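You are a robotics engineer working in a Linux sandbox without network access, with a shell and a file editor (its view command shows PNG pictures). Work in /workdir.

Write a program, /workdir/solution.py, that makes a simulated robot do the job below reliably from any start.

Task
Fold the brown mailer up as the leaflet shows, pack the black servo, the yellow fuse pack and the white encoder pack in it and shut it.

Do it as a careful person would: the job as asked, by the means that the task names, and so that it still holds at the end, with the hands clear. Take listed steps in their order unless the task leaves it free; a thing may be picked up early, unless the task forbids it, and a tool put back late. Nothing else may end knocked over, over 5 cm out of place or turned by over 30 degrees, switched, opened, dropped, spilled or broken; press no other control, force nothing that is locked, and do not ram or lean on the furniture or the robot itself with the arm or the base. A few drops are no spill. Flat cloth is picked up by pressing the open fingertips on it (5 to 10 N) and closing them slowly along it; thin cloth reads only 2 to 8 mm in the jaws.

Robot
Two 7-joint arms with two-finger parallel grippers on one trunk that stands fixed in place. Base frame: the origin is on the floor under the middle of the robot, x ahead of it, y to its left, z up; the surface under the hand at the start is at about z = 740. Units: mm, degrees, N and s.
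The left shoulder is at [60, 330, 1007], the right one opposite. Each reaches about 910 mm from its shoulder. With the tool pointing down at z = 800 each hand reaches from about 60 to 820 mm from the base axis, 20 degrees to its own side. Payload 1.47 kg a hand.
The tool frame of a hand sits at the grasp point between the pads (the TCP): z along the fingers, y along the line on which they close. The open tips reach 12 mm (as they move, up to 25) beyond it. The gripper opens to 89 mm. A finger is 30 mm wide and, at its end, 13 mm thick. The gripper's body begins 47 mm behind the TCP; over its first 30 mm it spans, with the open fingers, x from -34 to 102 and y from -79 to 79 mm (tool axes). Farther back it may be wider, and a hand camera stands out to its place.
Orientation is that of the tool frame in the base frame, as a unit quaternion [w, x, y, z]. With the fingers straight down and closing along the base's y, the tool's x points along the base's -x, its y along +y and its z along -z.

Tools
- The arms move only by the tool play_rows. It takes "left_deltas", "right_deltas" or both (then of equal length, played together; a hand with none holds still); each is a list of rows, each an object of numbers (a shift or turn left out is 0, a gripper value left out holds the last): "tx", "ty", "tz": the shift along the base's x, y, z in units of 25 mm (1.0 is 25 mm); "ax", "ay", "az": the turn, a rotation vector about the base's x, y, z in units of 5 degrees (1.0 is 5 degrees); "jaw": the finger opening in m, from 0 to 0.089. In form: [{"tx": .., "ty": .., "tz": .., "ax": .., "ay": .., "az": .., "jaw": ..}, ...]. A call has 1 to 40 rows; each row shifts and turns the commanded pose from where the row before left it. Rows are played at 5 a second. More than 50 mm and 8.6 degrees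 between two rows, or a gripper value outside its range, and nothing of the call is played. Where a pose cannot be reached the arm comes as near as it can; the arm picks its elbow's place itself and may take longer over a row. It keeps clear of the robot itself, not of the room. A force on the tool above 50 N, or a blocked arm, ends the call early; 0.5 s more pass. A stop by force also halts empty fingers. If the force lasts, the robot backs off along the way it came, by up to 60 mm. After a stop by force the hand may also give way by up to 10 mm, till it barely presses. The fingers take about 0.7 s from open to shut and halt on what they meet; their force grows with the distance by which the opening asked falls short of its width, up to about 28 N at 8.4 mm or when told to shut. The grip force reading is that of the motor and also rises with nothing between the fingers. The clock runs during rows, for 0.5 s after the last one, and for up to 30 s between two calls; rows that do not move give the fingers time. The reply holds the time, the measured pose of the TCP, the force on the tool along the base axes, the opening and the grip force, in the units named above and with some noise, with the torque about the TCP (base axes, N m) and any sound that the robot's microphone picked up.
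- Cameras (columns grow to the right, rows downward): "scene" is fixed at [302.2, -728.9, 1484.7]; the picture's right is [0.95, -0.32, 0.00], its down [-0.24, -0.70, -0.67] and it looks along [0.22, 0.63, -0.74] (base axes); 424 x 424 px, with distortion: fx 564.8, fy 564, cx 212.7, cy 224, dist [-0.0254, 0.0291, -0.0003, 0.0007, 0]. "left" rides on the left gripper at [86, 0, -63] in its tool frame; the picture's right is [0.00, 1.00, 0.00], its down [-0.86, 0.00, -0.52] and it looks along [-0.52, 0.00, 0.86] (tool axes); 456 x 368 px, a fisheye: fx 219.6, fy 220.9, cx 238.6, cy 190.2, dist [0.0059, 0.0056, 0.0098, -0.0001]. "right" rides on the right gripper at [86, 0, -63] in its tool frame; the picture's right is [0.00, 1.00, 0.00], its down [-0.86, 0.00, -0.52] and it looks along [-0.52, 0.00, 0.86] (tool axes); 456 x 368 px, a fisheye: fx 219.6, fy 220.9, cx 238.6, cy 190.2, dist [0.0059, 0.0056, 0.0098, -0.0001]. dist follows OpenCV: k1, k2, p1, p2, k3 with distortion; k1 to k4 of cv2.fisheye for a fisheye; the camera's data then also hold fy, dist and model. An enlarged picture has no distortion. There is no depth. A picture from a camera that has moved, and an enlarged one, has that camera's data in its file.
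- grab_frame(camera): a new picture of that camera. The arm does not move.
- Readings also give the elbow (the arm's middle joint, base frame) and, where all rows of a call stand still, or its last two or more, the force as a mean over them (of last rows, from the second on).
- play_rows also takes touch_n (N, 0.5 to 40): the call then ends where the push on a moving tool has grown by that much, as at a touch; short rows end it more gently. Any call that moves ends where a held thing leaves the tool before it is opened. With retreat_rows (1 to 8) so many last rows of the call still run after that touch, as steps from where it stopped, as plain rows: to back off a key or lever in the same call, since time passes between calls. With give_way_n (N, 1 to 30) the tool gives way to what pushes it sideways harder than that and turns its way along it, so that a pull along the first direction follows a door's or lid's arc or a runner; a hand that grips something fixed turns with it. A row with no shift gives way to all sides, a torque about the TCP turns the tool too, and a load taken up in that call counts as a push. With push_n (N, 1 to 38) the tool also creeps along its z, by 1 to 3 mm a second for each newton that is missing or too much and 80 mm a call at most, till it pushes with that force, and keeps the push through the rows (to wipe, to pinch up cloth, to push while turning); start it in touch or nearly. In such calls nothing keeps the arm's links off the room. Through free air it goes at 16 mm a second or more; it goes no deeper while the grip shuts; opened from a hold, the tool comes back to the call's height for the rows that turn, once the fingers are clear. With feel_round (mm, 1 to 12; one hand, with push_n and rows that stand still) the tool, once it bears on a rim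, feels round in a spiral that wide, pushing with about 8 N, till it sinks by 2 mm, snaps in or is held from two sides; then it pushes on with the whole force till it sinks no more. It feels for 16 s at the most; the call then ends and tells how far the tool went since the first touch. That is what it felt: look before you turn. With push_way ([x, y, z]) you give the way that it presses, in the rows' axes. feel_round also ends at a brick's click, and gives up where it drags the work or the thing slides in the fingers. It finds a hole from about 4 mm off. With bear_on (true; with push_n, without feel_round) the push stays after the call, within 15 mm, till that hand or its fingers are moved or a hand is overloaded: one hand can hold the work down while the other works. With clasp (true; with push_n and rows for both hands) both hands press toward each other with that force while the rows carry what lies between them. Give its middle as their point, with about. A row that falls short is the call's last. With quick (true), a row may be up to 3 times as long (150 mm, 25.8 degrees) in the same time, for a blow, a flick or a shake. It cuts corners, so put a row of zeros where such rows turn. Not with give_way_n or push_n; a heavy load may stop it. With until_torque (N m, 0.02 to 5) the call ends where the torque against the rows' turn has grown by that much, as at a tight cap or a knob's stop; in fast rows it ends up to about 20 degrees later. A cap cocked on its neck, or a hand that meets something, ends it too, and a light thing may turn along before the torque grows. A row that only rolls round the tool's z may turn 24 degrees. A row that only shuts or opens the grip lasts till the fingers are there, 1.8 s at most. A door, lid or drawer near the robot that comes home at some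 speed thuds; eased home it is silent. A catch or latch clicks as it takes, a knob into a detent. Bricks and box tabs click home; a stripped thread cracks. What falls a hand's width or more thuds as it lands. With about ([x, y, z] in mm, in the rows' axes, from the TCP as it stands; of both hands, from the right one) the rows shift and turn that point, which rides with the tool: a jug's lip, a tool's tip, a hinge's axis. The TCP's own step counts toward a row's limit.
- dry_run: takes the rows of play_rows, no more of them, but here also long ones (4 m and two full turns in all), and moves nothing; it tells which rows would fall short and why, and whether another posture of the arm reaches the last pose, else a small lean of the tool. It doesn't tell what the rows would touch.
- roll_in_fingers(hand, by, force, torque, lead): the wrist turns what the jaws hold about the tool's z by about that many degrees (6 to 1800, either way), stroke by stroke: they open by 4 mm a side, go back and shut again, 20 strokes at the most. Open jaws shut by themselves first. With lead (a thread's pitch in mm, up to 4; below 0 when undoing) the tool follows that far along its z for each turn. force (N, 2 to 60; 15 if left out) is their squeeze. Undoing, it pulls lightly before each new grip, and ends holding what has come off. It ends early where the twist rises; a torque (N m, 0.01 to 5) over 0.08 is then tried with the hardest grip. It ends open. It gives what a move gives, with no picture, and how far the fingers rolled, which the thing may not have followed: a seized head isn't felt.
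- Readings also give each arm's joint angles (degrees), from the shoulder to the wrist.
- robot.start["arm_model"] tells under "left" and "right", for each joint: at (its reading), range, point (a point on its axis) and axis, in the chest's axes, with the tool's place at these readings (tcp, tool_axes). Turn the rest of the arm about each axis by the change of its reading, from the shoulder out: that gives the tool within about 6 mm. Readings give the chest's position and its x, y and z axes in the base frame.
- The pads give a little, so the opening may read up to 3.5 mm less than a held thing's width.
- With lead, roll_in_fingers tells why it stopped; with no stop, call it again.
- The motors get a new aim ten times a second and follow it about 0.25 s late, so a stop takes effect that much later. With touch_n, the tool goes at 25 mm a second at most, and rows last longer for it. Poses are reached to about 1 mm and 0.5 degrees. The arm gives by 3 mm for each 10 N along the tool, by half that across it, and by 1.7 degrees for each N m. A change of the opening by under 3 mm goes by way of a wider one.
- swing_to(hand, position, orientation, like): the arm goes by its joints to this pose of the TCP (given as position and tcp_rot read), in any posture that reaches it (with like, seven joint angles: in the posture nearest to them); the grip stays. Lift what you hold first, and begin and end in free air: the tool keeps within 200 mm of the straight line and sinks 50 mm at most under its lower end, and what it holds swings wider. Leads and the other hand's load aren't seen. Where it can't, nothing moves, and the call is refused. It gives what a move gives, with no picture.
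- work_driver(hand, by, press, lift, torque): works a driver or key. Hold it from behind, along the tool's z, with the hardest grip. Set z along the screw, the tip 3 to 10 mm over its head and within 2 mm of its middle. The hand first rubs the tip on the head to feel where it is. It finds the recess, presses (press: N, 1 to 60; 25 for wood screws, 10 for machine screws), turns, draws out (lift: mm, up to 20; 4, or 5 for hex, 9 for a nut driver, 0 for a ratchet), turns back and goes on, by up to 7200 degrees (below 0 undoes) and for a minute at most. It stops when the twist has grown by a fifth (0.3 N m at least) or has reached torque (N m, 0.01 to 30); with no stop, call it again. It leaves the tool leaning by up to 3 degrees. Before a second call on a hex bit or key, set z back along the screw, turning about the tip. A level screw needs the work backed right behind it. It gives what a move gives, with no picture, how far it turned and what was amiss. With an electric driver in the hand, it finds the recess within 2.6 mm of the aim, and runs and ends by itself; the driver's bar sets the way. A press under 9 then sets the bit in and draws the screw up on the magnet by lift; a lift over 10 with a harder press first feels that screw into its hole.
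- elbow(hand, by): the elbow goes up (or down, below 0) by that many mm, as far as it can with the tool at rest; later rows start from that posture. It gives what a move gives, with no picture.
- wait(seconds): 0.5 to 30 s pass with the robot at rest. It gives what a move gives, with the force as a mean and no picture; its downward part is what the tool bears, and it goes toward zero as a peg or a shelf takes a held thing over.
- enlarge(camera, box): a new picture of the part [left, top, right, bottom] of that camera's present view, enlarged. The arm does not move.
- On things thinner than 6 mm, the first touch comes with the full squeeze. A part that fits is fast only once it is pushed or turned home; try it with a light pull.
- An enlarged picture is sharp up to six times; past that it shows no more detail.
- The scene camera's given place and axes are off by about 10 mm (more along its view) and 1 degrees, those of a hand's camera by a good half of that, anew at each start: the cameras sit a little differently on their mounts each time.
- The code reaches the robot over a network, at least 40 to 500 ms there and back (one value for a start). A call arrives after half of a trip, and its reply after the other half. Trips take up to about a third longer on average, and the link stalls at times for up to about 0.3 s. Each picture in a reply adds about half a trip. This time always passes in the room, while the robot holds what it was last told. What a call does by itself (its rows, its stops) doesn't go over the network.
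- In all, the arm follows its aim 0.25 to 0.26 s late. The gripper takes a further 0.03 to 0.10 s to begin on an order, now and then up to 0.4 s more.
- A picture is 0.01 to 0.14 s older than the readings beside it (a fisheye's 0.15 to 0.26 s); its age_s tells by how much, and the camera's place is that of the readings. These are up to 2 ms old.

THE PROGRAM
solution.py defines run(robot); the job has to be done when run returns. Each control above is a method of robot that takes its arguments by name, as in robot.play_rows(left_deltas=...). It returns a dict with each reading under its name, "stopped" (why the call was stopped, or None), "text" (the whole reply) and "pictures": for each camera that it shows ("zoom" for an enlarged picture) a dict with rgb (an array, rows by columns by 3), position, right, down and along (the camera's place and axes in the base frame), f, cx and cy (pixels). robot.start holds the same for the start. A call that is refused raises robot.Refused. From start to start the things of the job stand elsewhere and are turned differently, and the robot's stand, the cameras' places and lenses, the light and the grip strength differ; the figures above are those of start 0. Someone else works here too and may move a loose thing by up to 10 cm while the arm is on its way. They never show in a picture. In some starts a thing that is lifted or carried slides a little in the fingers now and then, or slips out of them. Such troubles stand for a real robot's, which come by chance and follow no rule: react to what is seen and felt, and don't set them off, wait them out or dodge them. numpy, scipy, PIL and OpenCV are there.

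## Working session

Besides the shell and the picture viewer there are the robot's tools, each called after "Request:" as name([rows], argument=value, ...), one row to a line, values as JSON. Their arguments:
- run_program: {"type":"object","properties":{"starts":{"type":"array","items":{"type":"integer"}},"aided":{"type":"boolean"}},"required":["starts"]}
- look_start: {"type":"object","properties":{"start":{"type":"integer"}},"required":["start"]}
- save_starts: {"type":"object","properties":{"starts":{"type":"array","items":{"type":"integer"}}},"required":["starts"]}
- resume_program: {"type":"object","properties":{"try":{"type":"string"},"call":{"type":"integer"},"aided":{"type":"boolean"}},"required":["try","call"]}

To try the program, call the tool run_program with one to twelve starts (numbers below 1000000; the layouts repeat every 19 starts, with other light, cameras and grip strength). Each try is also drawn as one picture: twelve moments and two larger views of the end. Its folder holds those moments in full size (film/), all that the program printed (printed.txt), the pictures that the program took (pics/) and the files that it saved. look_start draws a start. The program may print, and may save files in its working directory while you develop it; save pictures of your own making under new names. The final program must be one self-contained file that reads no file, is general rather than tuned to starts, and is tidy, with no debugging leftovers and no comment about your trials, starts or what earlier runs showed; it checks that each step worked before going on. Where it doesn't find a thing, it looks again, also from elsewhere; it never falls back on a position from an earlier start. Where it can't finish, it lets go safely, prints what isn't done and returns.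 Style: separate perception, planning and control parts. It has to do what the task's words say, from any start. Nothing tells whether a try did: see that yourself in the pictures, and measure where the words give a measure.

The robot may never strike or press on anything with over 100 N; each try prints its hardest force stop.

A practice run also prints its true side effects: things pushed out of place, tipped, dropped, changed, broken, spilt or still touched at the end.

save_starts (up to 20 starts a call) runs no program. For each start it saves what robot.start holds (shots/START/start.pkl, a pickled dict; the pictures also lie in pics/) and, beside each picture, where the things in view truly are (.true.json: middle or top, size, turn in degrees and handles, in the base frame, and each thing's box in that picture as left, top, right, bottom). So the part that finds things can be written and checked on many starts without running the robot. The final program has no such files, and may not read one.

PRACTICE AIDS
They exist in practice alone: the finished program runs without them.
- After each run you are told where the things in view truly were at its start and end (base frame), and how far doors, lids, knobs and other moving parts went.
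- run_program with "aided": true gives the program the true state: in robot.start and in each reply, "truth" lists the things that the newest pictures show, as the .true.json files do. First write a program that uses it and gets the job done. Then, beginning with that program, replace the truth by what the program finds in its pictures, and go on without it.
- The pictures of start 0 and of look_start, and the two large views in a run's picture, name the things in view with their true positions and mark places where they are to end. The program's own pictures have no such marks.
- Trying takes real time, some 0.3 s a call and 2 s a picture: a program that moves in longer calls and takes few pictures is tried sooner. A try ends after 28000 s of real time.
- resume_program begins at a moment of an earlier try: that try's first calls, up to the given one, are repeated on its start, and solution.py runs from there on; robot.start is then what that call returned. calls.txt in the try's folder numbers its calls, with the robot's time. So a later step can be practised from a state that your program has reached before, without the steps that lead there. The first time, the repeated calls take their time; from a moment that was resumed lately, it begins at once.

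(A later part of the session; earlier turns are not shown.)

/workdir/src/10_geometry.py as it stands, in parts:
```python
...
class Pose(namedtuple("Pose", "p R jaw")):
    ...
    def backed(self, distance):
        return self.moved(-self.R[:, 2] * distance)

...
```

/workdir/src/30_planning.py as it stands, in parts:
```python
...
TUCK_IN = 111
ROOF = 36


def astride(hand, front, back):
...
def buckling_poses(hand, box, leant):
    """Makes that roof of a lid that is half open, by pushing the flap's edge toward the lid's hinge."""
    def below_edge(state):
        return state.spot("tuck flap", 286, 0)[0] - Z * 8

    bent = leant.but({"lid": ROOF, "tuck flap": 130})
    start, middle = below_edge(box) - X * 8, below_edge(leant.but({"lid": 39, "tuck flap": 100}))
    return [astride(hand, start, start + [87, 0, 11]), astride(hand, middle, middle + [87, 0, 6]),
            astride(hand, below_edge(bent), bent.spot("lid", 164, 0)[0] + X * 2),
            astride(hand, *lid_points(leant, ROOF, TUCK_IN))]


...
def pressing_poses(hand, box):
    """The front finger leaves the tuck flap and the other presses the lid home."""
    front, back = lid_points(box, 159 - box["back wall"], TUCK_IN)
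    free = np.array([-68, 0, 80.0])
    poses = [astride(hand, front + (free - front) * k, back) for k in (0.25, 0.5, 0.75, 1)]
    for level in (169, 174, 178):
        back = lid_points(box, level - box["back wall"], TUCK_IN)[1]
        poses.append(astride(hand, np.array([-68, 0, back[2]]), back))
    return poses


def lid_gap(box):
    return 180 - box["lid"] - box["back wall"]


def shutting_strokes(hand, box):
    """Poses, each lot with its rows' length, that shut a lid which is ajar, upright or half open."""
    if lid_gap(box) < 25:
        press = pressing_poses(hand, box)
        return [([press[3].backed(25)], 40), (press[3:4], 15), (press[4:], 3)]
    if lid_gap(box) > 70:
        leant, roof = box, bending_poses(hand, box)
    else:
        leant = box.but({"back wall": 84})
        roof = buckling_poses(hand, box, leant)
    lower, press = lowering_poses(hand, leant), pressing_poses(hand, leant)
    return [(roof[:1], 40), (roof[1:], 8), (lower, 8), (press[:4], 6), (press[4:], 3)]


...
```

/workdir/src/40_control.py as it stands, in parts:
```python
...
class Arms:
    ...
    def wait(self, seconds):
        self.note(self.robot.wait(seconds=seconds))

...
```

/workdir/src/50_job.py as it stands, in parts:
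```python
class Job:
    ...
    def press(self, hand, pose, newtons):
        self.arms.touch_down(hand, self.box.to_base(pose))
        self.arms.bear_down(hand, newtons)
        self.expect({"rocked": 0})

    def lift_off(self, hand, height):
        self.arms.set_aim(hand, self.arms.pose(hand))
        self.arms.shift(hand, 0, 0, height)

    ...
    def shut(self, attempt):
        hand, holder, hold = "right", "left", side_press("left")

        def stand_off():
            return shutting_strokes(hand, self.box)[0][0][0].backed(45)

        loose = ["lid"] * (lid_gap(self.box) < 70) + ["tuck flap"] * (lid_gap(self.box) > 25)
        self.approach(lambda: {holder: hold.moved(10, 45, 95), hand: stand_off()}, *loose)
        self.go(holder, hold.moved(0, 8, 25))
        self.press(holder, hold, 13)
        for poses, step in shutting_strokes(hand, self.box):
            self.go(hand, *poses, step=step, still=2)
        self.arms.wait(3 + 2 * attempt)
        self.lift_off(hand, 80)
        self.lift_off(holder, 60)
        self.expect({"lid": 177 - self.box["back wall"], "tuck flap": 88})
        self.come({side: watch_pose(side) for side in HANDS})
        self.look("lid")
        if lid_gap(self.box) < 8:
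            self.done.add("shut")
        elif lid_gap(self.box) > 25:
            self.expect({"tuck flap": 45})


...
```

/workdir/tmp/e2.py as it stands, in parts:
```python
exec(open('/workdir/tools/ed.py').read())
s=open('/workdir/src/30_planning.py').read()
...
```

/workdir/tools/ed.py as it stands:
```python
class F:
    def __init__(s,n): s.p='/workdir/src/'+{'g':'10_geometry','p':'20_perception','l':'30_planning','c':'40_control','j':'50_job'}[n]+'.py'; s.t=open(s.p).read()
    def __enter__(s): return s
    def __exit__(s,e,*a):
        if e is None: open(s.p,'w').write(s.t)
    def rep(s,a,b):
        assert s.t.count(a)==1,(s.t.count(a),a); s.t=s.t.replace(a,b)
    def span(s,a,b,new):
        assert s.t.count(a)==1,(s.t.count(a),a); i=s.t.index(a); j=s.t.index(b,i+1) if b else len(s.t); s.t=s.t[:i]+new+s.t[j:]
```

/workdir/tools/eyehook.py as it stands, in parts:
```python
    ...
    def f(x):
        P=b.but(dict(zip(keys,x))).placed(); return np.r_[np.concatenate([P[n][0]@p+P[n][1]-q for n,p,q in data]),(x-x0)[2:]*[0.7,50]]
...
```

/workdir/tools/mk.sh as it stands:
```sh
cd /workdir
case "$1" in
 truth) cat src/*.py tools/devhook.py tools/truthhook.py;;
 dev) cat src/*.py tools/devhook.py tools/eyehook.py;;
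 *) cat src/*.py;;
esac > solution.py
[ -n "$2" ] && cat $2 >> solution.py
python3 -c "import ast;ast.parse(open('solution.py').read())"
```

```bash
cd /workdir; for d in runs/060_start42 runs/061_start40; do sed -n "/## shut/,\$p" $d/log.txt | grep -v swing | sed 's/Lfe=.*Riw=9.//' | cut -c1-150 | head -12; done; ls runs/058_start35; cat runs/058_start35/printed.txt | head; for d in runs/05[4-8]_*; do echo "$d $(sed -n '/## shut/,$p' $d/log.txt | grep ' v[0-9]' | sed 's/.*bw=\([0-9]*\).*tuck=\([0-9]*\)\( lid=[0-9]*\)\? | err \[[^]]*\]/bw\1 t\2\3/; s/[LR]lidg[+-][0-9]*//g' | tr '\n' '|')"; done | grep bw
```

```text
## shut the lid t959
The trial failure of the lid 80
  v70 t977 ag0.99 (472.6,-15.8,-3.7)  tuck=45 | err [ 0.9 -0.1 -0.1] Rlidg+9
   S l1   d(-0.8 0.1 0.1) bw84 lid1 tuck45 wg 93 87 tip-fw(97,154) [[0, 0, 0], [0, 0, 0]]
   S r1   d(-0.6 -0.4 -0.2) bw84 lid1 tuck45 wg 93 87 tip-fw(97,154) [[-1, 3, 13], [0, 0, 0]]
   S r15  d(-0.6 -0.6 -0.1) bw91 lid25 tuck88 wg 93 87 tip-fw(13,77) [[0, 2, 12], [-1, 0, 2]]
   S r8   d(-0.5 -0.8 -0.1) bw91 lid64 tuck92 wg 93 88 tip-fw(-10,-5) [[0, 3, 12], [-1, 1, 1]]
   S r4   d(-0.4 -1.0 -0.0) bw91 lid64 tuck76 wg 93 88 tip-fw(-23,2) [[0, 2, 12], [-1, 0, 2]]
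   S r3   d(-1.1 -4.3 -1.2) bw91 lid84 tuck48 wg 93 89 tip-fw(-38,-28) [[0, 2, 0], [0, -1, 5]]
  v71 t1032 ag0.95 (469.0,-20.8,-5.4)  tuck=88 lid=53 | err [-0.4  0.3  0. ] Rlidg+7 tuck+41
The attempt to shut the lid didn't take.
  v72 t1036 ag0.95 (469.0,-21.2,-5.8)  tuck=64 lid=50 | err [-0.9 -0.  -0.3] Rlidg+7 tuck+16
## shut the lid t723
The trial failure of the lid 88
  v53 t739 ag0.88 (456.8,-0.3,1.8)  tuck=49 | err [2.2 0.7 0.2] Rlidg+6
   S l1   d(-2.2 -0.6 -0.3) bw83 lid1 tuck45 wg 96 89 tip-fw(96,154) [[1, 0, 0], [1, 0, 0]]
   S r1   d(-2.3 -0.7 -0.5) bw84 lid1 tuck45 wg 96 89 tip-fw(95,154) [[0, 2, 13], [0, 1, -1]]
   S r15  d(-1.9 -0.7 -0.4) bw91 lid25 tuck95 wg 96 89 tip-fw(15,71) [[0, 2, 12], [0, 0, 3]]
   S r8   d(-3.1 -0.9 -0.3) bw84 lid63 tuck103 wg 96 89 tip-fw(7,6) [[0, 2, 13], [0, 0, 3]]
   S r4   d(-4.6 -1.9 -1.2) bw84 lid62 tuck103 wg 96 89 tip-fw(7,8) [[0, 3, 12], [1, -1, 4]]
   S r3   d(-7.1 -4.5 -2.7) bw84 lid86 tuck93 wg 96 89 tip-fw(4,-39) [[0, 0, 0], [-1, 1, 2]]
  v54 t788 ag0.97 (451.2,-3.4,-0.7)  tuck=86 lid=90 | err [1.  1.5 0.3] Rlidg+6 tuck-6 lid+4
   Q l 0:19 -20:19 -4:15 122:145 -1:53 45:64 -146:79 r -129:32 -19:43 -3:137 81:158 -43:3 -7:77 -148:-10
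The mailer is folded, packed and shut.
calls.txt
film
film.png
log.txt
pics
printed.txt
solution.py
v001_blank.pkl
v002_calib.pkl
v003_thing.pkl
v004_thing.pkl
v005_thing.pkl
v006_thing.pkl
v007_thing.pkl
v008_thing.pkl
v009_thing.pkl
v010_thing.pkl
v011_thing.pkl
v012_track.pkl
v013_track.pkl
v014_track.pkl
v015_track.pkl
v016_track.pkl
v017_track.pkl
v018_track.pkl
v019_track.pkl
v020_track.pkl
v021_track.pkl
v022_track.pkl
v023_track.pkl
v024_track.pkl
v025_track.pkl
v026_track.pkl
v027_track.pkl
v028_track.pkl
v029_track.pkl
v030_track.pkl
v031_track.pkl
v032_track.pkl
v033_track.pkl
v034_track.pkl
v035_track.pkl
v036_track.pkl
v037_track.pkl
v038_track.pkl
v039_track.pkl
v040_track.pkl
The attempt to roll the left side in didn't take.
Setback while trying to roll the left side in: stopped in row 5 (left hand): the force on the tool passed its limit at 50 N (the readings are from after the stop); the co
Setback while trying to roll the left side in: stopped in row 4 (left hand): the force on the tool passed its limit at 50 N (the readings are from after the stop); the co
Setback while trying to roll the left side in: stopped in row 5 (left hand): the force on the tool passed its limit at 50 N (the readings are from after the stop); the co
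Stopped: couldn't roll the left side in. Not done: roll the left side in; roll the right side in; pack the black servo; pack the yellow fuse pack; pack the white encoder 
runs/054_start0 bw84 t50 Rbe-6 Lbe-5|bw85 t88 lid=94 Lfe-5 Rbe-6|
runs/054_start1 bw83 t50 Rbe-5 Lbe-5 Rwt+4 Riw-4|bw85 t88 lid=89 Lfe-6 Rbe-6 Rwt+4 Riw-4|
runs/054_start10 bw82 t46 Rbe-5 Lbe-5 Lwt+6 Liw-5 Rwt+5 Riw-5|bw84 t88 lid=96 Lfe-5 Lwt+6 Liw-5 Rwt+5 Riw-5 lid+6|
runs/054_start12 bw84 t48 Rbe-4 Lbe-4|bw84 t88 lid=89 Lfe-5 Rbe-4|
runs/054_start13 bw84 t47 Rbe-4 Lbe-6 |bw86 t88 lid=93 Rfe-4 Rbe-5 |
runs/054_start14 bw84 t51 Rbe-4 Lbe-6 |bw85 t88 lid=94 Rbe-5 |
runs/054_start17 bw84 t48 Rbe-5 Lbe-6|bw85 t88 lid=94 Lfe-6 Rfe-4 Rbe-6 Lbe-6|
runs/054_start4 bw83 t48 Rbe-6 Lbe-4 Lwt+4 Rwt+4 Riw-4|bw84 t88 lid=56 Lfe-4 Rwt+4 Riw-4 tuck+42|bw86 t88 lid=54 Lfe-5 Rwt+4 Riw-4 tuck+42|bw87 t44 lid=53 Rbe-8 Lbe-4 Rwt+4 Riw-4|bw85 t88 lid=57 Lfe-4 Rwt+4 Riw-4 tuck+42|bw87 t88 lid=55 Lfe-4 Rwt+4 Riw-4 tuck+41|bw87 t44 lid=55 Rbe-9 Lbe-4 Rwt+4 Riw-4|bw85 t88 lid=57 Lfe-4 Rwt+4 Riw-4 tuck+42|bw87 t88 lid=56 Lfe-4 Rwt+4 Riw-4 tuck+42|bw87 t41 lid=55 Rbe-10 Lbe-4 Rwt+4 Riw-4 tuck-4|bw83 t88 lid=60 Lfe-4 Rwt+4 Riw-4 tuck+42|
runs/054_start6 bw84 t49 Rbe-5 Lbe-6|bw85 t88 lid=94 Lfe-5 lid+4|
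runs/054_start9 bw83 t47 Rbe-5 Lbe-6|bw85 t88 lid=96 Lfe-6 Rbe-5|
runs/056_start10 bw84 t48 |bw84 t114 lid=55 |bw85 t67 lid=24 |bw86 t68 lid=24 |bw85 t88 lid=88 |
runs/056_start11 bw84 t48 |bw84 t108 lid=58 |bw86 t64 lid=28 |bw87 t64 lid=26 |bw86 t80 lid=88 tuck-8|
runs/056_start15 bw84 t51 tuck+4|bw87 t110 lid=52 |bw87 t54 lid=26 tuck-11|bw88 t67 lid=25 |bw88 t88 lid=85 |
runs/056_start16 bw84 t49 |bw85 t109 lid=57 |bw85 t64 lid=28 |bw86 t64 lid=26 |bw85 t88 lid=89 |
runs/056_start18 bw83 t53 tuck+4|bw85 t110 lid=54 |bw85 t70 lid=28 tuck+5|bw86 t65 lid=26 |bw87 t81 lid=87 tuck-6 lid-4|
runs/056_start2 bw84 t49 |bw85 t106 lid=56 |bw86 t64 lid=27 |bw87 t66 lid=27 tuck+4|bw85 t88 lid=88 lid-4|
runs/056_start3 bw84 t45 |bw85 t106 lid=58 |bw86 t63 lid=30 |bw88 t63 lid=28 |bw86 t81 lid=88 tuck-6 lid-4|
runs/056_start4 bw85 t46 |bw85 t3 lid=61  tuck-90|bw86 t52 lid=32  tuck-5|bw88 t56 lid=29 |bw86 t80 lid=87  tuck-8|
runs/056_start5 bw84 t47  Lwt+4|bw85 t108 lid=54  Lwt+4|bw85 t66 lid=26   Lwt+4 tuck+4|bw87 t65 lid=25  Lwt+4|bw85 t79 lid=89   tuck-6 lid-4|
runs/056_start6 bw83 t49 |bw86 t119 lid=47 |bw86 t75 lid=21 tuck+5|bw87 t72 lid=19 |bw86 t80 lid=87 tuck-7|
runs/056_start7 bw84 t47 Rwt+5|bw84 t36 lid=57 Rwt+5 Riw-5 tuck-72|bw84 t66 lid=30 Rwt+5|bw86 t64 lid=28 Rwt+5 Riw-5|bw85 t64 lid=29 Rwt+5 Riw-5|bw86 t64 lid=28 Rwt+5 Riw-5|bw85 t64 lid=29 Rwt+5 Riw-5|bw85 t62 lid=29 Rwt+5 Riw-5|bw85 t62 lid=30 Rwt+5 Riw-5|bw86 t63 lid=28 Rwt+5 Riw-5|
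runs/056_start8 bw84 t50  tuck+4|bw84 t104 lid=58 |bw85 t67 lid=31 |bw87 t66 lid=28 |bw86 t80 lid=88  tuck-7|
runs/057_start19 bw84 t48 |bw85 t88 lid=94 lid+4|
runs/057_start20 bw84 t43 Rwt+5|  v49 t817 LOST (414.6,-144.1,90.4) Lfe=90 Lbe=90 Llidg=93 Rfe=90 Rbe=90 Rlidg=90 bw=83 fw=87 Low=90 Lwt=85 Liw=94 Row=90 Rwt=81 Riw=98 tuck=99 lid=3|  v50 t831 LOST (385.2,-155.9,90.1) Lfe=90 Lbe=90 Llidg=93 Rfe=90 Rbe=90 Rlidg=90 bw=83 fw=86 Low=90 Lwt=85 Liw=94 Row=89 Rwt=81 Riw=94 tuck=58 lid=14|  v51 t846 LOST (385.1,-155.8,90.1) Lfe=90 Lbe=90 Llidg=93 Rfe=90 Rbe=90 Rlidg=90 bw=83 fw=86 Low=90 Lwt=85 Liw=94 Row=89 Rwt=81 Riw=94 tuck=58 lid=14|  v52 t859 LOST (385.1,-155.8,90.1) Lfe=90 Lbe=90 Llidg=93 Rfe=90 Rbe=90 Rlidg=90 bw=83 fw=86 Low=90 Lwt=85 Liw=94 Row=89 Rwt=81 Riw=94 tuck=58 lid=14|
runs/057_start25 bw85 t49 Rwt+5|bw85 t80 lid=89 Rwt+5 Riw-5 tuck-8|
runs/057_start27 bw84 t44 Lwt+4 Liw-4|bw85 t88 lid=88 Lwt+4 Liw-4|
runs/057_start28 bw85 t47 Lwt+5 Liw-5 Rwt+4|bw88 t83 lid=95 Lwt+5 Liw-4 Rwt+4 Riw-4 tuck-8 lid+7|
runs/057_start3 bw84 t48 |bw87 t88 lid=87 |
runs/057_start30 bw85 t48  Lwt+4 Liw-4|  v57 t961 ag0.75 (435.5,4.8,-1.7) Lfe=90 Lbe=90 Llidg=95 Rfe=90 Rbe=90 Rlidg=93 bw=107 fw=57 Low=91 Lwt=86 Liw=94 Row=89 Rwt=86 Riw=94 tuck=50 lid=-1 | err [18.7 -0.8 -0. ]  bw+16 fw-29 Lwt+4 Liw-4 tuck-8 lid-15|bw101 t60  bw+10 fw-29 Lwt+4 Liw-4 lid-14|bw100 t74 lid=43  bw+9 fw-26 Lwt+4 Liw-4 lid-10|bw92 t75 lid=51  fw-7 Lwt+4 Liw-4|bw93 t75 lid=51  fw-7 Lwt+4 Liw-4|bw91 t99 lid=62  fw-4 Lwt+4 Liw-4|bw91 t99 lid=63  fw-5 Lwt+4 Liw-4|bw93 t96 lid=60  Lwt+4 Liw-4|bw91 t86 lid=83  Lwt+4 Liw-4 tuck-6 lid-5|
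runs/057_start31 bw83 t49 Lwt+4 Liw-4|bw86 t89 lid=12 Lwt+4 Liw-4 tuck+27 lid+6|bw86 t89 lid=11 Lwt+4 Liw-4 tuck+27 lid+6|bw89 t60 lid=10 Lwt+4 Liw-4 lid+4|bw89 t97 lid=66 Lwt+4 Liw-4 tuck-4|bw90 t97 lid=66 Lwt+4 Liw-4 tuck-4|  v60 t900 ag0.96 (411.3,-4.6,0.2) Lfe=90 Lbe=90 Llidg=95 Rfe=90 Rbe=90 Rlidg=92 bw=90 fw=83 Low=90 Lwt=86 Liw=94 Row=90 Rwt=86 Riw=94 tuck=-17 lid=65 | err [ 1.   1.9 -0.4] Lwt+4 Liw-4 tuck-118|bw90 t80 lid=83 Lwt+4 Liw-4 tuck-11 lid-4|
runs/057_start32 bw83 t46 lid=1 Lwt+4 Liw-4|bw87 t111 lid=20 Lwt+4 tuck+50 lid+6|bw88 t111 lid=19 Lwt+4 Liw-4 tuck+50 lid+5|bw90 t60 lid=16 Lwt+4 Liw-4|bw90 t84 lid=65 Lwt+4 Liw-4 tuck-16|bw91 t84 lid=65 Lwt+4 Liw-4 tuck-15|bw90 t96 lid=64 Lwt+4 Liw-4 tuck-4|bw90 t86 lid=84 Lwt+4 Liw-4 tuck-6 lid-4|
runs/057_start33 bw84 t48 |bw84 t57 lid=19 |bw83 t57 lid=19 |bw83 t55 lid=20 |bw83 t88 lid=90 |
runs/057_start36 bw83 t49 |bw84 t91 lid=20 tuck+33|bw84 t91 lid=20 tuck+33|bw83 t57 lid=21 |bw82 t75 lid=58 |bw83 t75 lid=58 |bw83 t31 lid=59 tuck-42|bw81 t73 lid=61 |bw82 t73 lid=60 fw-8|bw82 t35 lid=60 fw-8 tuck-38|bw82 t72 lid=61 fw-6|
runs/057_start7 bw84 t45 lid=1 |bw87 t88 lid=94 |
runs/058_start20 bw86 t45 |bw87 t88 lid=87 |
runs/058_start21 bw86 t44 |bw87 t88 lid=87 |
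runs/058_start23 bw84 t44 |bw87 t88 lid=86 |
runs/058_start27 bw84 t47  Rwt+4|bw86 t88 lid=94  Rwt+4 Riw-4|
runs/058_start30 bw87 t45 |bw87 t88 lid=91 |
runs/058_start31 bw83 t45 Lwt+6 Liw-5|bw85 t88 lid=96 Lwt+6 Liw-5 lid+4|
runs/058_start33 bw84 t46 |bw86 t88 lid=88 |
runs/058_start36 bw83 t48  Lwt+4 Liw-4|bw87 t88 lid=87  Lwt+4 Liw-4|
```

```bash
cd /workdir; cat > tmp/e3.py <<'E'
exec(open('/workdir/tools/ed.py').read())
with F('l') as f:
    f.rep('ROOF = 36\n','ROOF = 36\nAJAR, HALF_OPEN = 32, 70\n')
    f.rep('"tuck flap": 130}','"tuck flap": 127}')
    f.rep('for level in (169, 174, 178):','for level in (169, 175, 180):')
    f.rep('if lid_gap(box) < 25:','if lid_gap(box) < AJAR:')
    f.rep('if lid_gap(box) > 70:','if lid_gap(box) > HALF_OPEN:')
    f.rep('''        return [([press[3].backed(25)], 40), (press[3:4], 15), (press[4:], 3)]''','''        return [([press[3].backed(35)], 40), (press[3:4], 15), (press[4:], 3)]''')
with F('j') as f:
    f.rep('''["lid"] * (lid_gap(self.box) < 70) + ["tuck flap"] * (lid_gap(self.box) > 25)''','''["lid"] * (lid_gap(self.box) < HALF_OPEN) + ["tuck flap"] * (lid_gap(self.box) > AJAR)''')
    f.rep('self.arms.wait(3 + 2 * attempt)\n        self.lift_off(hand, 80)','self.arms.wait(9 + 7 * attempt)\n        self.lift_off(hand, 80)')
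    f.rep('elif lid_gap(self.box) > 25:','elif lid_gap(self.box) > AJAR:')
E
python3 tmp/e3.py; sed -n 325,362p src/50_job.py; sed -n '1,252p' src/20_perception.py
```

```text
            self.slide_to(holder, self.places.at_work)
        self.approach(lambda: {hand: stand_off()}, "back wall")
        for end, toward_edge in (("back", 14), ("front", -14)):
            name = f"{hand} {end} ear"
            if self.box[name] >= 72:
                continue

            def pose(angle):
                return ear_pose(hand, self.box, end, angle)

            first = max(0, self.box[name] - 15)
            start = pose(first).moved(toward_edge, 0, 0)
            self.go(hand, start.moved(0, 55 * s, 45) if end == "back" else start.moved(0, 0, 60), step=25)
            self.go(hand, start, step=18)
            self.go(hand, *sweep(pose, first, 168 if end == "back" else 165), step=12, still=15)
            self.go(hand, *sweep(pose, 165, 70), step=15)
            self.go(hand, pose(70).moved(-15 if end == "back" else 0, 30 * s, 65), step=25)
            self.expect({name: 92})
        self.release(holder)
        self.expect({"front wall": 86})
        self.come({hand: stand_off()})
        self.look(f"{hand} front ear", f"{hand} back ear", "back wall")

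    def hold_lid(self, holder):
        self.pinch(holder, lid_pinch(holder, self.box), 50)

    def roll_side(self, hand, attempt):
        holder, s = OTHER[hand], SIDE[hand]
        is_rolled = self.box[f"{hand} inner wall"] > 30
        cage = caging_poses(hand, is_rolled and self.box[f"{hand} outer wall"] < 75)

        def stand_off():
            if is_rolled:
                return cage[0].backed(90)
            return flap_pose(hand, self.box, 19).backed(130).moved(0, 18 * s, 0)

        self.approach(lambda: {holder: lid_pinch(holder, self.box).backed(80).opened(50),
                               hand: stand_off()}, "back wall")


# =============================================================================================
# Perception
# =============================================================================================

def soft(values, middle, width):
    """-1 well under the middle, +1 well over it."""
    return np.clip((values - middle) / width, -1, 1)


def sample(image, pixels):
    pixels = pixels.astype(np.float32)
    return cv2.remap(image.astype(np.float32), pixels[..., 0], pixels[..., 1], cv2.INTER_LINEAR)


def fill(mask, pixels):
    return cv2.fillPoly(mask, [np.int32(pixels * 16)], 1, shift=4)


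def climb(score, start, steps):
    """Pattern search for the highest score near a start."""
    best = np.array(start, float)
    top = score(best)
    for moves in (np.vstack([np.diag(steps), -np.diag(steps)]) / k for k in (1, 2, 4, 8)):
        for _ in range(12):
            value, k = max((score(best + move), k) for k, move in enumerate(moves))
            if value <= top:
                break
            best, top = best + moves[k], value
    return top, tuple(best)


class Table(namedtuple("Table", "edge slope far left right")):
    """The table's top: the line of its front edge, and how far it is free."""

    def edge_at(self, y):
        return self.edge + self.slope * y

    @property
    def edge_yaw(self):
        return -np.degrees(np.arctan(self.slope))

    def holds(self, spots, margin=0):
        x, y = spots[..., 0], spots[..., 1]
        return ((x > self.edge_at(y) + margin) & (x < self.far - margin)
                & (y > self.right + margin) & (y < self.left - margin))


class View:
    """A hand camera's picture, and the place from which it was taken."""

    COARSE = 4
    FIELD = np.radians(60)

    def __init__(self, hand, picture, poses):
        self.hand, self.poses = hand, poses
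        self.given_place = np.array(picture["position"], float)
        self.given_axes = np.column_stack([picture[key] for key in ("right", "down", "along")])
        self.focal = np.array([picture["f"], picture["fy"]])
        self.middle = np.array([picture["cx"], picture["cy"]])
        self.lens = [*picture["dist"][::-1], 1]
        red, self.light, blue = cv2.split(
            cv2.GaussianBlur(picture["rgb"].astype(np.float32), (0, 0), 0.7) + 2)
        self.tints = np.log(red / self.light), np.log(self.light / blue)

    def mount(self, correction):
        self.place = self.given_place + self.given_axes @ correction[:3]
        self.axes = self.given_axes @ turn(correction[3:])

    def project(self, points):
        local = (points - self.place) @ self.axes
        across = np.maximum(np.hypot(local[..., 0], local[..., 1]), 1e-6)
        angle = np.minimum(np.arctan2(across, local[..., 2]), 1.9)
        stretch = angle * np.polyval(self.lens, angle ** 2) / across
        return local[..., :2] * stretch[..., None] * self.focal + self.middle

    def rays(self, pixels):
        flat = (pixels - self.middle) / self.focal
        across = np.maximum(np.linalg.norm(flat, axis=-1, keepdims=True), 1e-6)
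        angles = np.linspace(0, 1.6, 80)
        angle = np.interp(across, angles * np.polyval(self.lens, angles ** 2), angles)
        return np.concatenate([flat / across * np.sin(angle), np.cos(angle)], -1) @ self.axes.T

    def on_level(self, pixels, height=0):
        """Where the pixels' rays meet the level at a height over the table."""
        rays = self.rays(pixels)
        return self.place + rays * (TABLE_Z + height - self.place[2]) / np.minimum(rays[..., 2:], -1e-6)

    def hits_hand(self, rays, pose):
        low, high = hand_blocks(pose.jaw)
        start, ways = (self.place - pose.p) @ pose.R, (rays @ pose.R)[..., None, :] + 1e-9
        first, last = (low - 2 - start) / ways, (high + 2 - start) / ways
        enters, leaves = np.minimum(first, last).max(-1), np.maximum(first, last).min(-1)
        return ((enters < leaves) & (enters > 15)).any(-1)

    def prepare(self, correction, white, table):
        """Works out which pixels tell something, and how much each speaks for card."""
        def enlarged(mask):
            return cv2.resize(np.float32(mask), self.light.shape[::-1]) > 0.9

        self.mount(correction)
        rows, columns = np.array(self.light.shape) // self.COARSE
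        pixels = (np.dstack(np.meshgrid(range(columns), range(rows))) + 0.5) * self.COARSE - 0.5
        rays = self.rays(pixels)
        hidden = np.any([self.hits_hand(rays, pose) for pose in self.poses.values()], axis=0)
        self.usable = enlarged((rays @ self.axes[:, 2] > np.cos(self.FIELD)) & ~hidden)
        self.central = enlarged(rays @ self.axes[:, 2] > cos(48))
        self.on_table = enlarged(table.holds(self.on_level(pixels)) if table else np.zeros_like(hidden))
        self.red, self.yellow = self.tints[0] - white[0], self.tints[1] - white[1]
        card = soft(self.red - 0.1 * np.clip(self.yellow, 0, 0.6), 0.075, 0.05)
        card = np.where(self.on_table, card, np.minimum(0.4 * soft(-self.red, -0.35, 0.05), card))
        self.card = card * self.usable * ((self.yellow < 1) | (card < 0))
        self.coarse_card = cv2.resize(self.card, (columns, rows), interpolation=cv2.INTER_AREA)

    def coarse(self, pixels):
        return (pixels + 0.5) / self.COARSE - 0.5


# ---- Fitting the mailer's model to pictures

class Outlines:
    """Points of all panels, so that they can be placed and drawn in one go."""

    def __init__(self, points):
        self.points = np.vstack(points)
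        self.panel = np.repeat(range(len(points)), list(map(len, points)))
        self.breaks = np.cumsum(list(map(len, points)))[:-1]

    def placed(self, box):
        R, t = map(np.array, zip(*box.placed().values()))
        return np.einsum("nij,nj->ni", R[self.panel], self.points) + t[self.panel]

    def drawn(self, pixels, shape):
        mask = np.zeros(shape, np.uint8)
        for polygon in np.split(pixels, self.breaks):
            fill(mask, polygon)
        return mask


RIMS = Outlines([rim_points(panel.outline, 25) for panel in PANELS.values()])
EDGES = [Outlines([outline_points(panel.outline, 7)[0] + shift(outline_points(panel.outline, 7)[1])
                   for panel in PANELS.values()])
         for shift in (lambda n: -Z * CARD / 2, lambda n: Z * CARD / 2,
                       lambda n: np.cross(n, Z) - Z * CARD / 2)]


def cover(views, points):
    """How much of what looks like card the mailer covers, with its rims at these points."""
    return sum(float(view.coarse_card[RIMS.drawn(view.coarse(view.project(points)),
                                                 view.coarse_card.shape) > 0].sum()) for view in views)


class Silhouette:
    """Points of the mailer's outline in one view, each matched with a nearby edge of card."""

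    def __init__(self, view, box, reach):
        self.view = view
        points = [edges.placed(box) for edges in EDGES]
        outer, inner, beside = map(view.project, points)
        normal = unit((beside - outer)[:, ::-1] * [1, -1] + 1e-9)
        index, normal = np.tile(np.arange(len(outer)), 2), np.vstack([normal, -normal])
        face = ((inner - outer)[index] * normal).sum(1) > 0
        pixel = np.where(face[:, None], inner[index], outer[index])
        scale = np.hypot(1, view.focal[0] / np.linalg.norm(points[0] - view.place, axis=1))[index]

        def at(image, steps):
            return sample(image, pixel[:, None] + (normal * scale[:, None])[:, None]
                          * np.reshape(steps, (1, -1, 1)))

        covered = RIMS.drawn(view.project(RIMS.placed(box)), view.light.shape)
        keep = (at(covered, [1.5, 3]).max(1) < 0.5) & (at(view.usable, [-2, 3]).min(1) > 0.5)
        if not keep.any():
            keep[0] = True
        self.index, self.face = index[keep], face[keep]
        pixel, normal, scale = pixel[keep], normal[keep], scale[keep]
        steps = np.arange(-reach - 2, reach + 2.1, 0.5)
        red = at(np.clip(view.red, -0.1, 0.3), steps)
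        means = sum(red[:, k:len(steps) - 3 + k] for k in range(4)) / 4
        drop = (means[:, :-5] - means[:, 5:]) * (at(view.usable, steps[8:]) > 0.5)
        merit = np.maximum(drop, 0) * np.exp(-(steps[4:-4] / reach) ** 2 / 2)
        peak = merit * (np.abs(steps[4:-4] - steps[4:-4][merit.argmax(1), None]) < 1.1)
        peak = np.maximum(peak - 0.7 * merit.max(1, keepdims=True), 0) + 1e-12
        self.offset = peak @ steps[4:-4] / peak.sum(1)
        self.on_table = at(view.on_table, [3])[:, 0] > 0.5
        over_floor = ~self.on_table & (at(view.red, steps).max(1) > 0.35)
        self.weight = np.clip((drop.max(1) - 0.03) / 0.06, 0, 1) * ~over_floor
        self.target, self.gauge = pixel + normal * (self.offset * scale)[:, None], normal / scale[:, None]

    def misses(self, outer, inner):
        points = np.where(self.face[:, None], inner[self.index], outer[self.index])
        return ((self.view.project(points) - self.target) * self.gauge).sum(1)

    def tally(self):
        """How many points should show against the table, and how many of them do."""
        return self.on_table.sum(), (self.on_table & (self.weight > 0.4) & (np.abs(self.offset) < 1.8)).sum()


def refine(views, box, leeway, mounts=None):
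    """Fits the values named in leeway, and the cameras' mounts if given, to the edges of card."""
    sigma = np.array([*leeway.values()] + ([6] * 3 + [0.7] * 3) * 2 * bool(mounts))
    change = np.zeros(len(sigma))

    def changed(by):
        if mounts:
            mounts.update(zip(HANDS, by[len(leeway):].reshape(2, 6)))
            for view in views:
                view.mount(mounts[view.hand])
        return box.but({key: box[key] + float(value) for key, value in zip(leeway, by)})

    def misses(by):
        state = changed(by)
        faces = [edges.placed(state) for edges in EDGES[:2]]
        return np.concatenate([outline.misses(*faces) for outline in outlines])

    for reach in (10, 10, 7, 5, 4, 3):
        outlines = [Silhouette(view, changed(change), reach) for view in views]
        weight = np.concatenate([outline.weight for outline in outlines]) / 3
        miss, step = misses(change), np.zeros(len(sigma))
        slopes = np.column_stack([(misses(change + d) - miss) / 0.1 for d in np.eye(len(sigma)) * 0.1])
        for _ in range(5):
            weighted = slopes.T * weight / (1 + ((miss + slopes @ step) * 4 / reach) ** 2)
            step = -np.linalg.solve(weighted @ slopes + np.diag(sigma ** -2.0),
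                                    weighted @ miss + change / sigma ** 2)
        change += step
    return changed(change)


def agreement(views, box):
    """The share of the mailer's outline that the pictures bear out."""
    due, found = np.sum([Silhouette(view, box, 4).tally() for view in views], axis=0)
    return found / (due + 5)


def search(views, box, reach, degrees):
    """The few places around the given one at which the mailer covers most card."""
    rims = (RIMS.placed(box) - box.origin) @ box.axes

    def score(place):
        return cover(views, rims @ turn(Z, place[2]).T + [*place[:2], TABLE_Z])

    shifts = np.arange(-reach, reach + 1, 20)
    places = [(box["x"] + x, box["y"] + y, box["yaw"] + yaw) for x in shifts for y in shifts
              for yaw in range(-degrees, degrees + 1, 10)]
    found = sorted(climb(score, place, [10, 10, 5]) for place in sorted(places, key=score)[-8:])
    boxes = []
    for _, place in reversed(found):
        other = box.but(dict(zip(("x", "y", "yaw"), place)))
        if not any(other.near(known, 8, 4) for known in boxes):
            boxes.append(other)
    return boxes[:3]
```

```bash
cd /workdir; sh tools/mk.sh; wc solution.py; awk 'length>112' solution.py; python3 -m pyflakes solution.py 2>&1 | head; grep -n "open(\|DEV\|truth" solution.py; cp -r src old/src_064
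```

```text
 2055 10624 92792 solution.py
        shade = sample(self.shades[0], np.linspace(*np.linspace(inner[:2], inner[:1:-1], 15).swapaxes(0, 1), 15))
            return [name for name, thing in self.things.items() if in_the_way(thing.x, thing.y, self.places.swept)]
python3.13: No module named pyflakes
```

Request:
run_program(starts=[100,101,102,103,104,105,106,107,108,109,110,111])

```text
start 100: the program ran to its end; ended at 855 s after 439 calls; force stops 0; side effects: none; picture: runs/064_start100/film.png
truly, at the start (base frame, mm): brown mailer middle [486.0, -107.0, 741.0], turned -77.0 degrees; black servo middle [406.0, 130.0, 750.0], turned -164.0 degrees; brown mailer inside top [490.0, -106.0, 743.0], turned -77.0 degrees; yellow fuse pack middle [581.0, 128.0, 748.0], turned 176.0 degrees; white encoder pack middle [612.0, -467.0, 749.0], turned 2.0 degrees; brown mailer right front ear middle [425.0, -233.0, 741.0], turned to -0.0 degrees (shut 90.0, open 0.0); brown mailer right inner wall middle [527.0, -291.0, 741.0], turned to 0.0 degrees (shut 90.0, open 0.0); brown mailer right wall top middle [520.0, -258.0, 741.0], turned to 0.0 degrees (shut 90.0, open 0.0); brown mailer right outer wall middle [512.0, -224.0, 741.0], turned to -0.0 degrees (shut 90.0, open 0.0); brown mailer left inner wall middle [444.0, 78.0, 741.0], turned to 0.0 degrees (shut 90.0, open 0.0); brown mailer left wall top middle [452.0, 45.0, 741.0], turned to 0.0 degrees (shut 90.0, open 0.0); brown mailer left outer wall middle [460.0, 11.0, 741.0], turned to -0.0 degrees (shut 90.0, open 0.0); brown mailer front wall middle [400.0, -126.0, 741.0], turned to 0.0 degrees (shut 90.0, open 0.0); brown mailer right back ear middle [595.0, -195.0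, 741.0], turned to 0.0 degrees (shut 90.0, open 0.0); brown mailer left back ear middle [546.0, 20.0, 741.0], turned to 0.0 degrees (shut 90.0, open 0.0); brown mailer left front ear middle [377.0, -18.0, 741.0], turned to -0.0 degrees (shut 90.0, open 0.0)
truly, at the end (base frame, mm): brown mailer middle [466.0, -24.0, 741.0], turned -91.0 degrees; brown mailer right wall top middle [464.0, -109.0, 805.0], turned to 83.0 degrees (shut 90.0, open 0.0); brown mailer left wall top middle [467.0, 61.0, 805.0], turned to 85.0 degrees (shut 90.0, open 0.0); brown mailer right front ear middle [430.0, -109.0, 774.0], turned to 89.5 degrees (shut 90.0, open 0.0); brown mailer left front ear middle [432.0, 62.0, 774.0], turned to 89.5 degrees (shut 90.0, open 0.0); brown mailer right lid wing middle [467.0, -101.0, 782.0], turned to 91.2 degrees (shut 90.0, open 0.0); brown mailer left lid wing middle [470.0, 52.0, 782.0], turned to 92.7 degrees (shut 90.0, open 0.0); brown mailer right outer wall middle [464.0, -113.0, 773.0], turned to 89.6 degrees (shut 90.0, open 0.0); brown mailer right inner wall middle [464.0, -106.0, 774.0], turned to 96.3 degrees (shut 90.0, open 0.0); brown mailer left outer wall middle [467.0, 64.0, 773.0], turned to 89.5 degrees (shut 90.0, open 0.0); brown mailer left inner wall middle [467.0, 57.0, 774.0], turned to 94.4 degrees (shut 90.0, open 0.0); brown mailer lid middle [469.0, -24.0, 805.0], turned to 91.2 degrees (shut 90.0, open 0.0); brown mailer tuck flap middle [413.0, -23.0, 778.0], turned to 87.3 degrees (shut 90.0, open 0.0); brown mailer front wall middle [406.0, -23.0, 773.0], turned to 84.2 degrees (shut 90.0, open 0.0); brown mailer back wall middle [523.0, -25.0, 773.0], turned to 88.0 degrees (shut 90.0, open 0.0)
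truly, parts that move: brown mailer right front ear turns from 90 (shut) to 0 (open) degrees: -0 at the start, -27.9 to 164.5 on the way, 89.5 at the end; brown mailer right inner wall turns from 90 (shut) to 0 (open) degrees: 0 at the start, 0 to 108.4 on the way, 96.3 at the end; brown mailer right wall top turns from 90 (shut) to 0 (open) degrees: 0 at the start, 0 to 98.5 on the way, 83 at the end; brown mailer right outer wall turns from 90 (shut) to 0 (open) degrees: -0 at the start, -0 to 90.5 on the way, 89.6 at the end; brown mailer left inner wall turns from 90 (shut) to 0 (open) degrees: 0 at the start, 0 to 109.3 on the way, 94.4 at the end; brown mailer left wall top turns from 90 (shut) to 0 (open) degrees: 0 at the start, -0.2 to 98.6 on the way, 85 at the end; brown mailer left outer wall turns from 90 (shut) to 0 (open) degrees: -0 at the start, -0.1 to 90.5 on the way, 89.5 at the end; brown mailer front wall turns from 90 (shut) to 0 (open) degrees: 0 at the start, 0 to 147 on the way, 84.2 at the end
Setback while trying to shut the lid: it found no way there; nothing moved
The mailer is folded, packed and shut.

start 101: the program ran to its end; ended at 756 s after 406 calls; force stops 0; side effects: none; picture: runs/064_start101/film.png
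truly, at the start (base frame, mm): brown mailer middle [514.0, -12.0, 741.0], turned -101.0 degrees; black servo middle [710.0, 186.0, 750.0], turned -64.0 degrees; brown mailer inside top [518.0, -13.0, 743.0], turned -101.0 degrees; yellow fuse pack middle [465.0, 246.0, 748.0], turned 150.0 degrees; white encoder pack middle [621.0, -316.0, 749.0], turned -107.0 degrees; brown mailer right front ear middle [408.0, -103.0, 741.0], turned to -0.0 degrees (shut 90.0, open 0.0); brown mailer right outer wall middle [491.0, -130.0, 741.0], turned to -0.0 degrees (shut 90.0, open 0.0); brown mailer right wall top middle [484.0, -164.0, 741.0], turned to 0.0 degrees (shut 90.0, open 0.0); brown mailer right inner wall middle [477.0, -198.0, 741.0], turned to 0.0 degrees (shut 90.0, open 0.0); brown mailer left inner wall middle [551.0, 173.0, 741.0], turned to 0.0 degrees (shut 90.0, open 0.0); brown mailer left wall top middle [544.0, 139.0, 741.0], turned to 0.0 degrees (shut 90.0, open 0.0); brown mailer left front ear middle [450.0, 112.0, 741.0], turned to -0.0 degrees (shut 90.0, open 0.0); brown mailer left outer wall middle [537.0, 105.0, 741.0], turned to -0.0 degrees (shut 90.0, open 0.0); brown mailer right back ear middle [577.0, -137.0, 741.0], turned to 0.0 degrees (shut 90.0, open 0.0); brown mailer front wall middle [428.0, 5.0, 741.0], turned to 0.0 degrees (shut 90.0, open 0.0); brown mailer back wall middle [600.0, -30.0, 741.0], turned to -0.0 degrees (shut 90.0, open 0.0)
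truly, at the end (base frame, mm): brown mailer middle [465.0, -16.0, 741.0], turned -89.0 degrees; brown mailer right wall top middle [467.0, -101.0, 805.0], turned to 81.0 degrees (shut 90.0, open 0.0); brown mailer left wall top middle [464.0, 69.0, 805.0], turned to 84.9 degrees (shut 90.0, open 0.0); brown mailer right front ear middle [432.0, -102.0, 774.0], turned to 89.5 degrees (shut 90.0, open 0.0); brown mailer left front ear middle [429.0, 69.0, 774.0], turned to 89.5 degrees (shut 90.0, open 0.0); brown mailer right lid wing middle [470.0, -93.0, 780.0], turned to 89.9 degrees (shut 90.0, open 0.0); brown mailer left lid wing middle [468.0, 61.0, 781.0], turned to 91.3 degrees (shut 90.0, open 0.0); brown mailer right outer wall middle [467.0, -104.0, 773.0], turned to 89.6 degrees (shut 90.0, open 0.0); brown mailer right inner wall middle [467.0, -97.0, 775.0], turned to 98.2 degrees (shut 90.0, open 0.0); brown mailer left outer wall middle [464.0, 73.0, 773.0], turned to 89.5 degrees (shut 90.0, open 0.0); brown mailer left inner wall middle [464.0, 65.0, 774.0], turned to 94.4 degrees (shut 90.0, open 0.0); brown mailer lid middle [469.0, -16.0, 804.0], turned to 92.9 degrees (shut 90.0, open 0.0); brown mailer tuck flap middle [413.0, -17.0, 775.0], turned to 85.9 degrees (shut 90.0, open 0.0); brown mailer front wall middle [406.0, -17.0, 773.0], turned to 84.1 degrees (shut 90.0, open 0.0); brown mailer back wall middle [523.0, -15.0, 773.0], turned to 87.8 degrees (shut 90.0, open 0.0)
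truly, parts that move: brown mailer right front ear turns from 90 (shut) to 0 (open) degrees: -0 at the start, -26.5 to 164.4 on the way, 89.5 at the end; brown mailer right outer wall turns from 90 (shut) to 0 (open) degrees: -0 at the start, -0 to 90.5 on the way, 89.6 at the end; brown mailer right wall top turns from 90 (shut) to 0 (open) degrees: 0 at the start, 0 to 98.1 on the way, 81 at the end; brown mailer right inner wall turns from 90 (shut) to 0 (open) degrees: 0 at the start, 0 to 108.7 on the way, 98.2 at the end; brown mailer left inner wall turns from 90 (shut) to 0 (open) degrees: 0 at the start, 0 to 108.7 on the way, 94.4 at the end; brown mailer left wall top turns from 90 (shut) to 0 (open) degrees: 0 at the start, -0.2 to 98 on the way, 84.9 at the end; brown mailer left front ear turns from 90 (shut) to 0 (open) degrees: -0 at the start, -26.5 to 167.9 on the way, 89.5 at the end; brown mailer left outer wall turns from 90 (shut) to 0 (open) degrees: -0 at the start, -0 to 90.7 on the way, 89.5 at the end
The mailer is folded, packed and shut.

start 102: the program ran to its end; ended at 827 s after 441 calls; force stops 0; side effects: none; picture: runs/064_start102/film.png
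truly, at the start (base frame, mm): brown mailer middle [554.0, -49.0, 741.0], turned -102.0 degrees; black servo middle [540.0, 223.0, 750.0], turned -98.0 degrees; brown mailer inside top [558.0, -50.0, 743.0], turned -102.0 degrees; yellow fuse pack middle [662.0, 222.0, 748.0], turned 168.0 degrees; white encoder pack middle [507.0, -340.0, 749.0], turned -96.0 degrees; brown mailer right inner wall middle [515.0, -234.0, 741.0], turned to 0.0 degrees (shut 90.0, open 0.0); brown mailer right wall top middle [522.0, -201.0, 741.0], turned to 0.0 degrees (shut 90.0, open 0.0); brown mailer left inner wall middle [593.0, 136.0, 741.0], turned to 0.0 degrees (shut 90.0, open 0.0); brown mailer left front ear middle [492.0, 76.0, 741.0], turned to -0.0 degrees (shut 90.0, open 0.0); brown mailer right outer wall middle [529.0, -166.0, 741.0], turned to -0.0 degrees (shut 90.0, open 0.0); brown mailer left wall top middle [586.0, 103.0, 741.0], turned to 0.0 degrees (shut 90.0, open 0.0); brown mailer right back ear middle [616.0, -174.0, 741.0], turned to 0.0 degrees (shut 90.0, open 0.0); brown mailer left outer wall middle [579.0, 68.0, 741.0], turned to -0.0 degrees (shut 90.0, open 0.0); brown mailer right front ear middle [447.0, -139.0, 741.0], turned to -0.0 degrees (shut 90.0, open 0.0); brown mailer right lid wing middle [705.0, -183.0, 741.0], turned to 0.0 degrees (shut 90.0, open 0.0); brown mailer back wall middle [640.0, -67.0, 741.0], turned to -0.0 degrees (shut 90.0, open 0.0)
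truly, at the end (base frame, mm): brown mailer middle [521.0, -24.0, 741.0], turned -89.0 degrees; brown mailer left wall top middle [519.0, 61.0, 805.0], turned to 83.3 degrees (shut 90.0, open 0.0); brown mailer right wall top middle [523.0, -109.0, 805.0], turned to 83.2 degrees (shut 90.0, open 0.0); brown mailer left front ear middle [485.0, 60.0, 774.0], turned to 89.5 degrees (shut 90.0, open 0.0); brown mailer right front ear middle [488.0, -110.0, 774.0], turned to 89.5 degrees (shut 90.0, open 0.0); brown mailer left lid wing middle [524.0, 52.0, 781.0], turned to 93.6 degrees (shut 90.0, open 0.0); brown mailer right lid wing middle [528.0, -101.0, 781.0], turned to 89.0 degrees (shut 90.0, open 0.0); brown mailer left outer wall middle [519.0, 64.0, 773.0], turned to 89.6 degrees (shut 90.0, open 0.0); brown mailer right outer wall middle [523.0, -113.0, 773.0], turned to 89.6 degrees (shut 90.0, open 0.0); brown mailer left inner wall middle [519.0, 57.0, 774.0], turned to 96.0 degrees (shut 90.0, open 0.0); brown mailer right inner wall middle [523.0, -106.0, 774.0], turned to 96.1 degrees (shut 90.0, open 0.0); brown mailer lid middle [526.0, -24.0, 804.0], turned to 93.4 degrees (shut 90.0, open 0.0); brown mailer tuck flap middle [469.0, -25.0, 776.0], turned to 85.3 degrees (shut 90.0, open 0.0); brown mailer front wall middle [461.0, -25.0, 773.0], turned to 83.9 degrees (shut 90.0, open 0.0); brown mailer back wall middle [579.0, -23.0, 773.0], turned to 86.9 degrees (shut 90.0, open 0.0)
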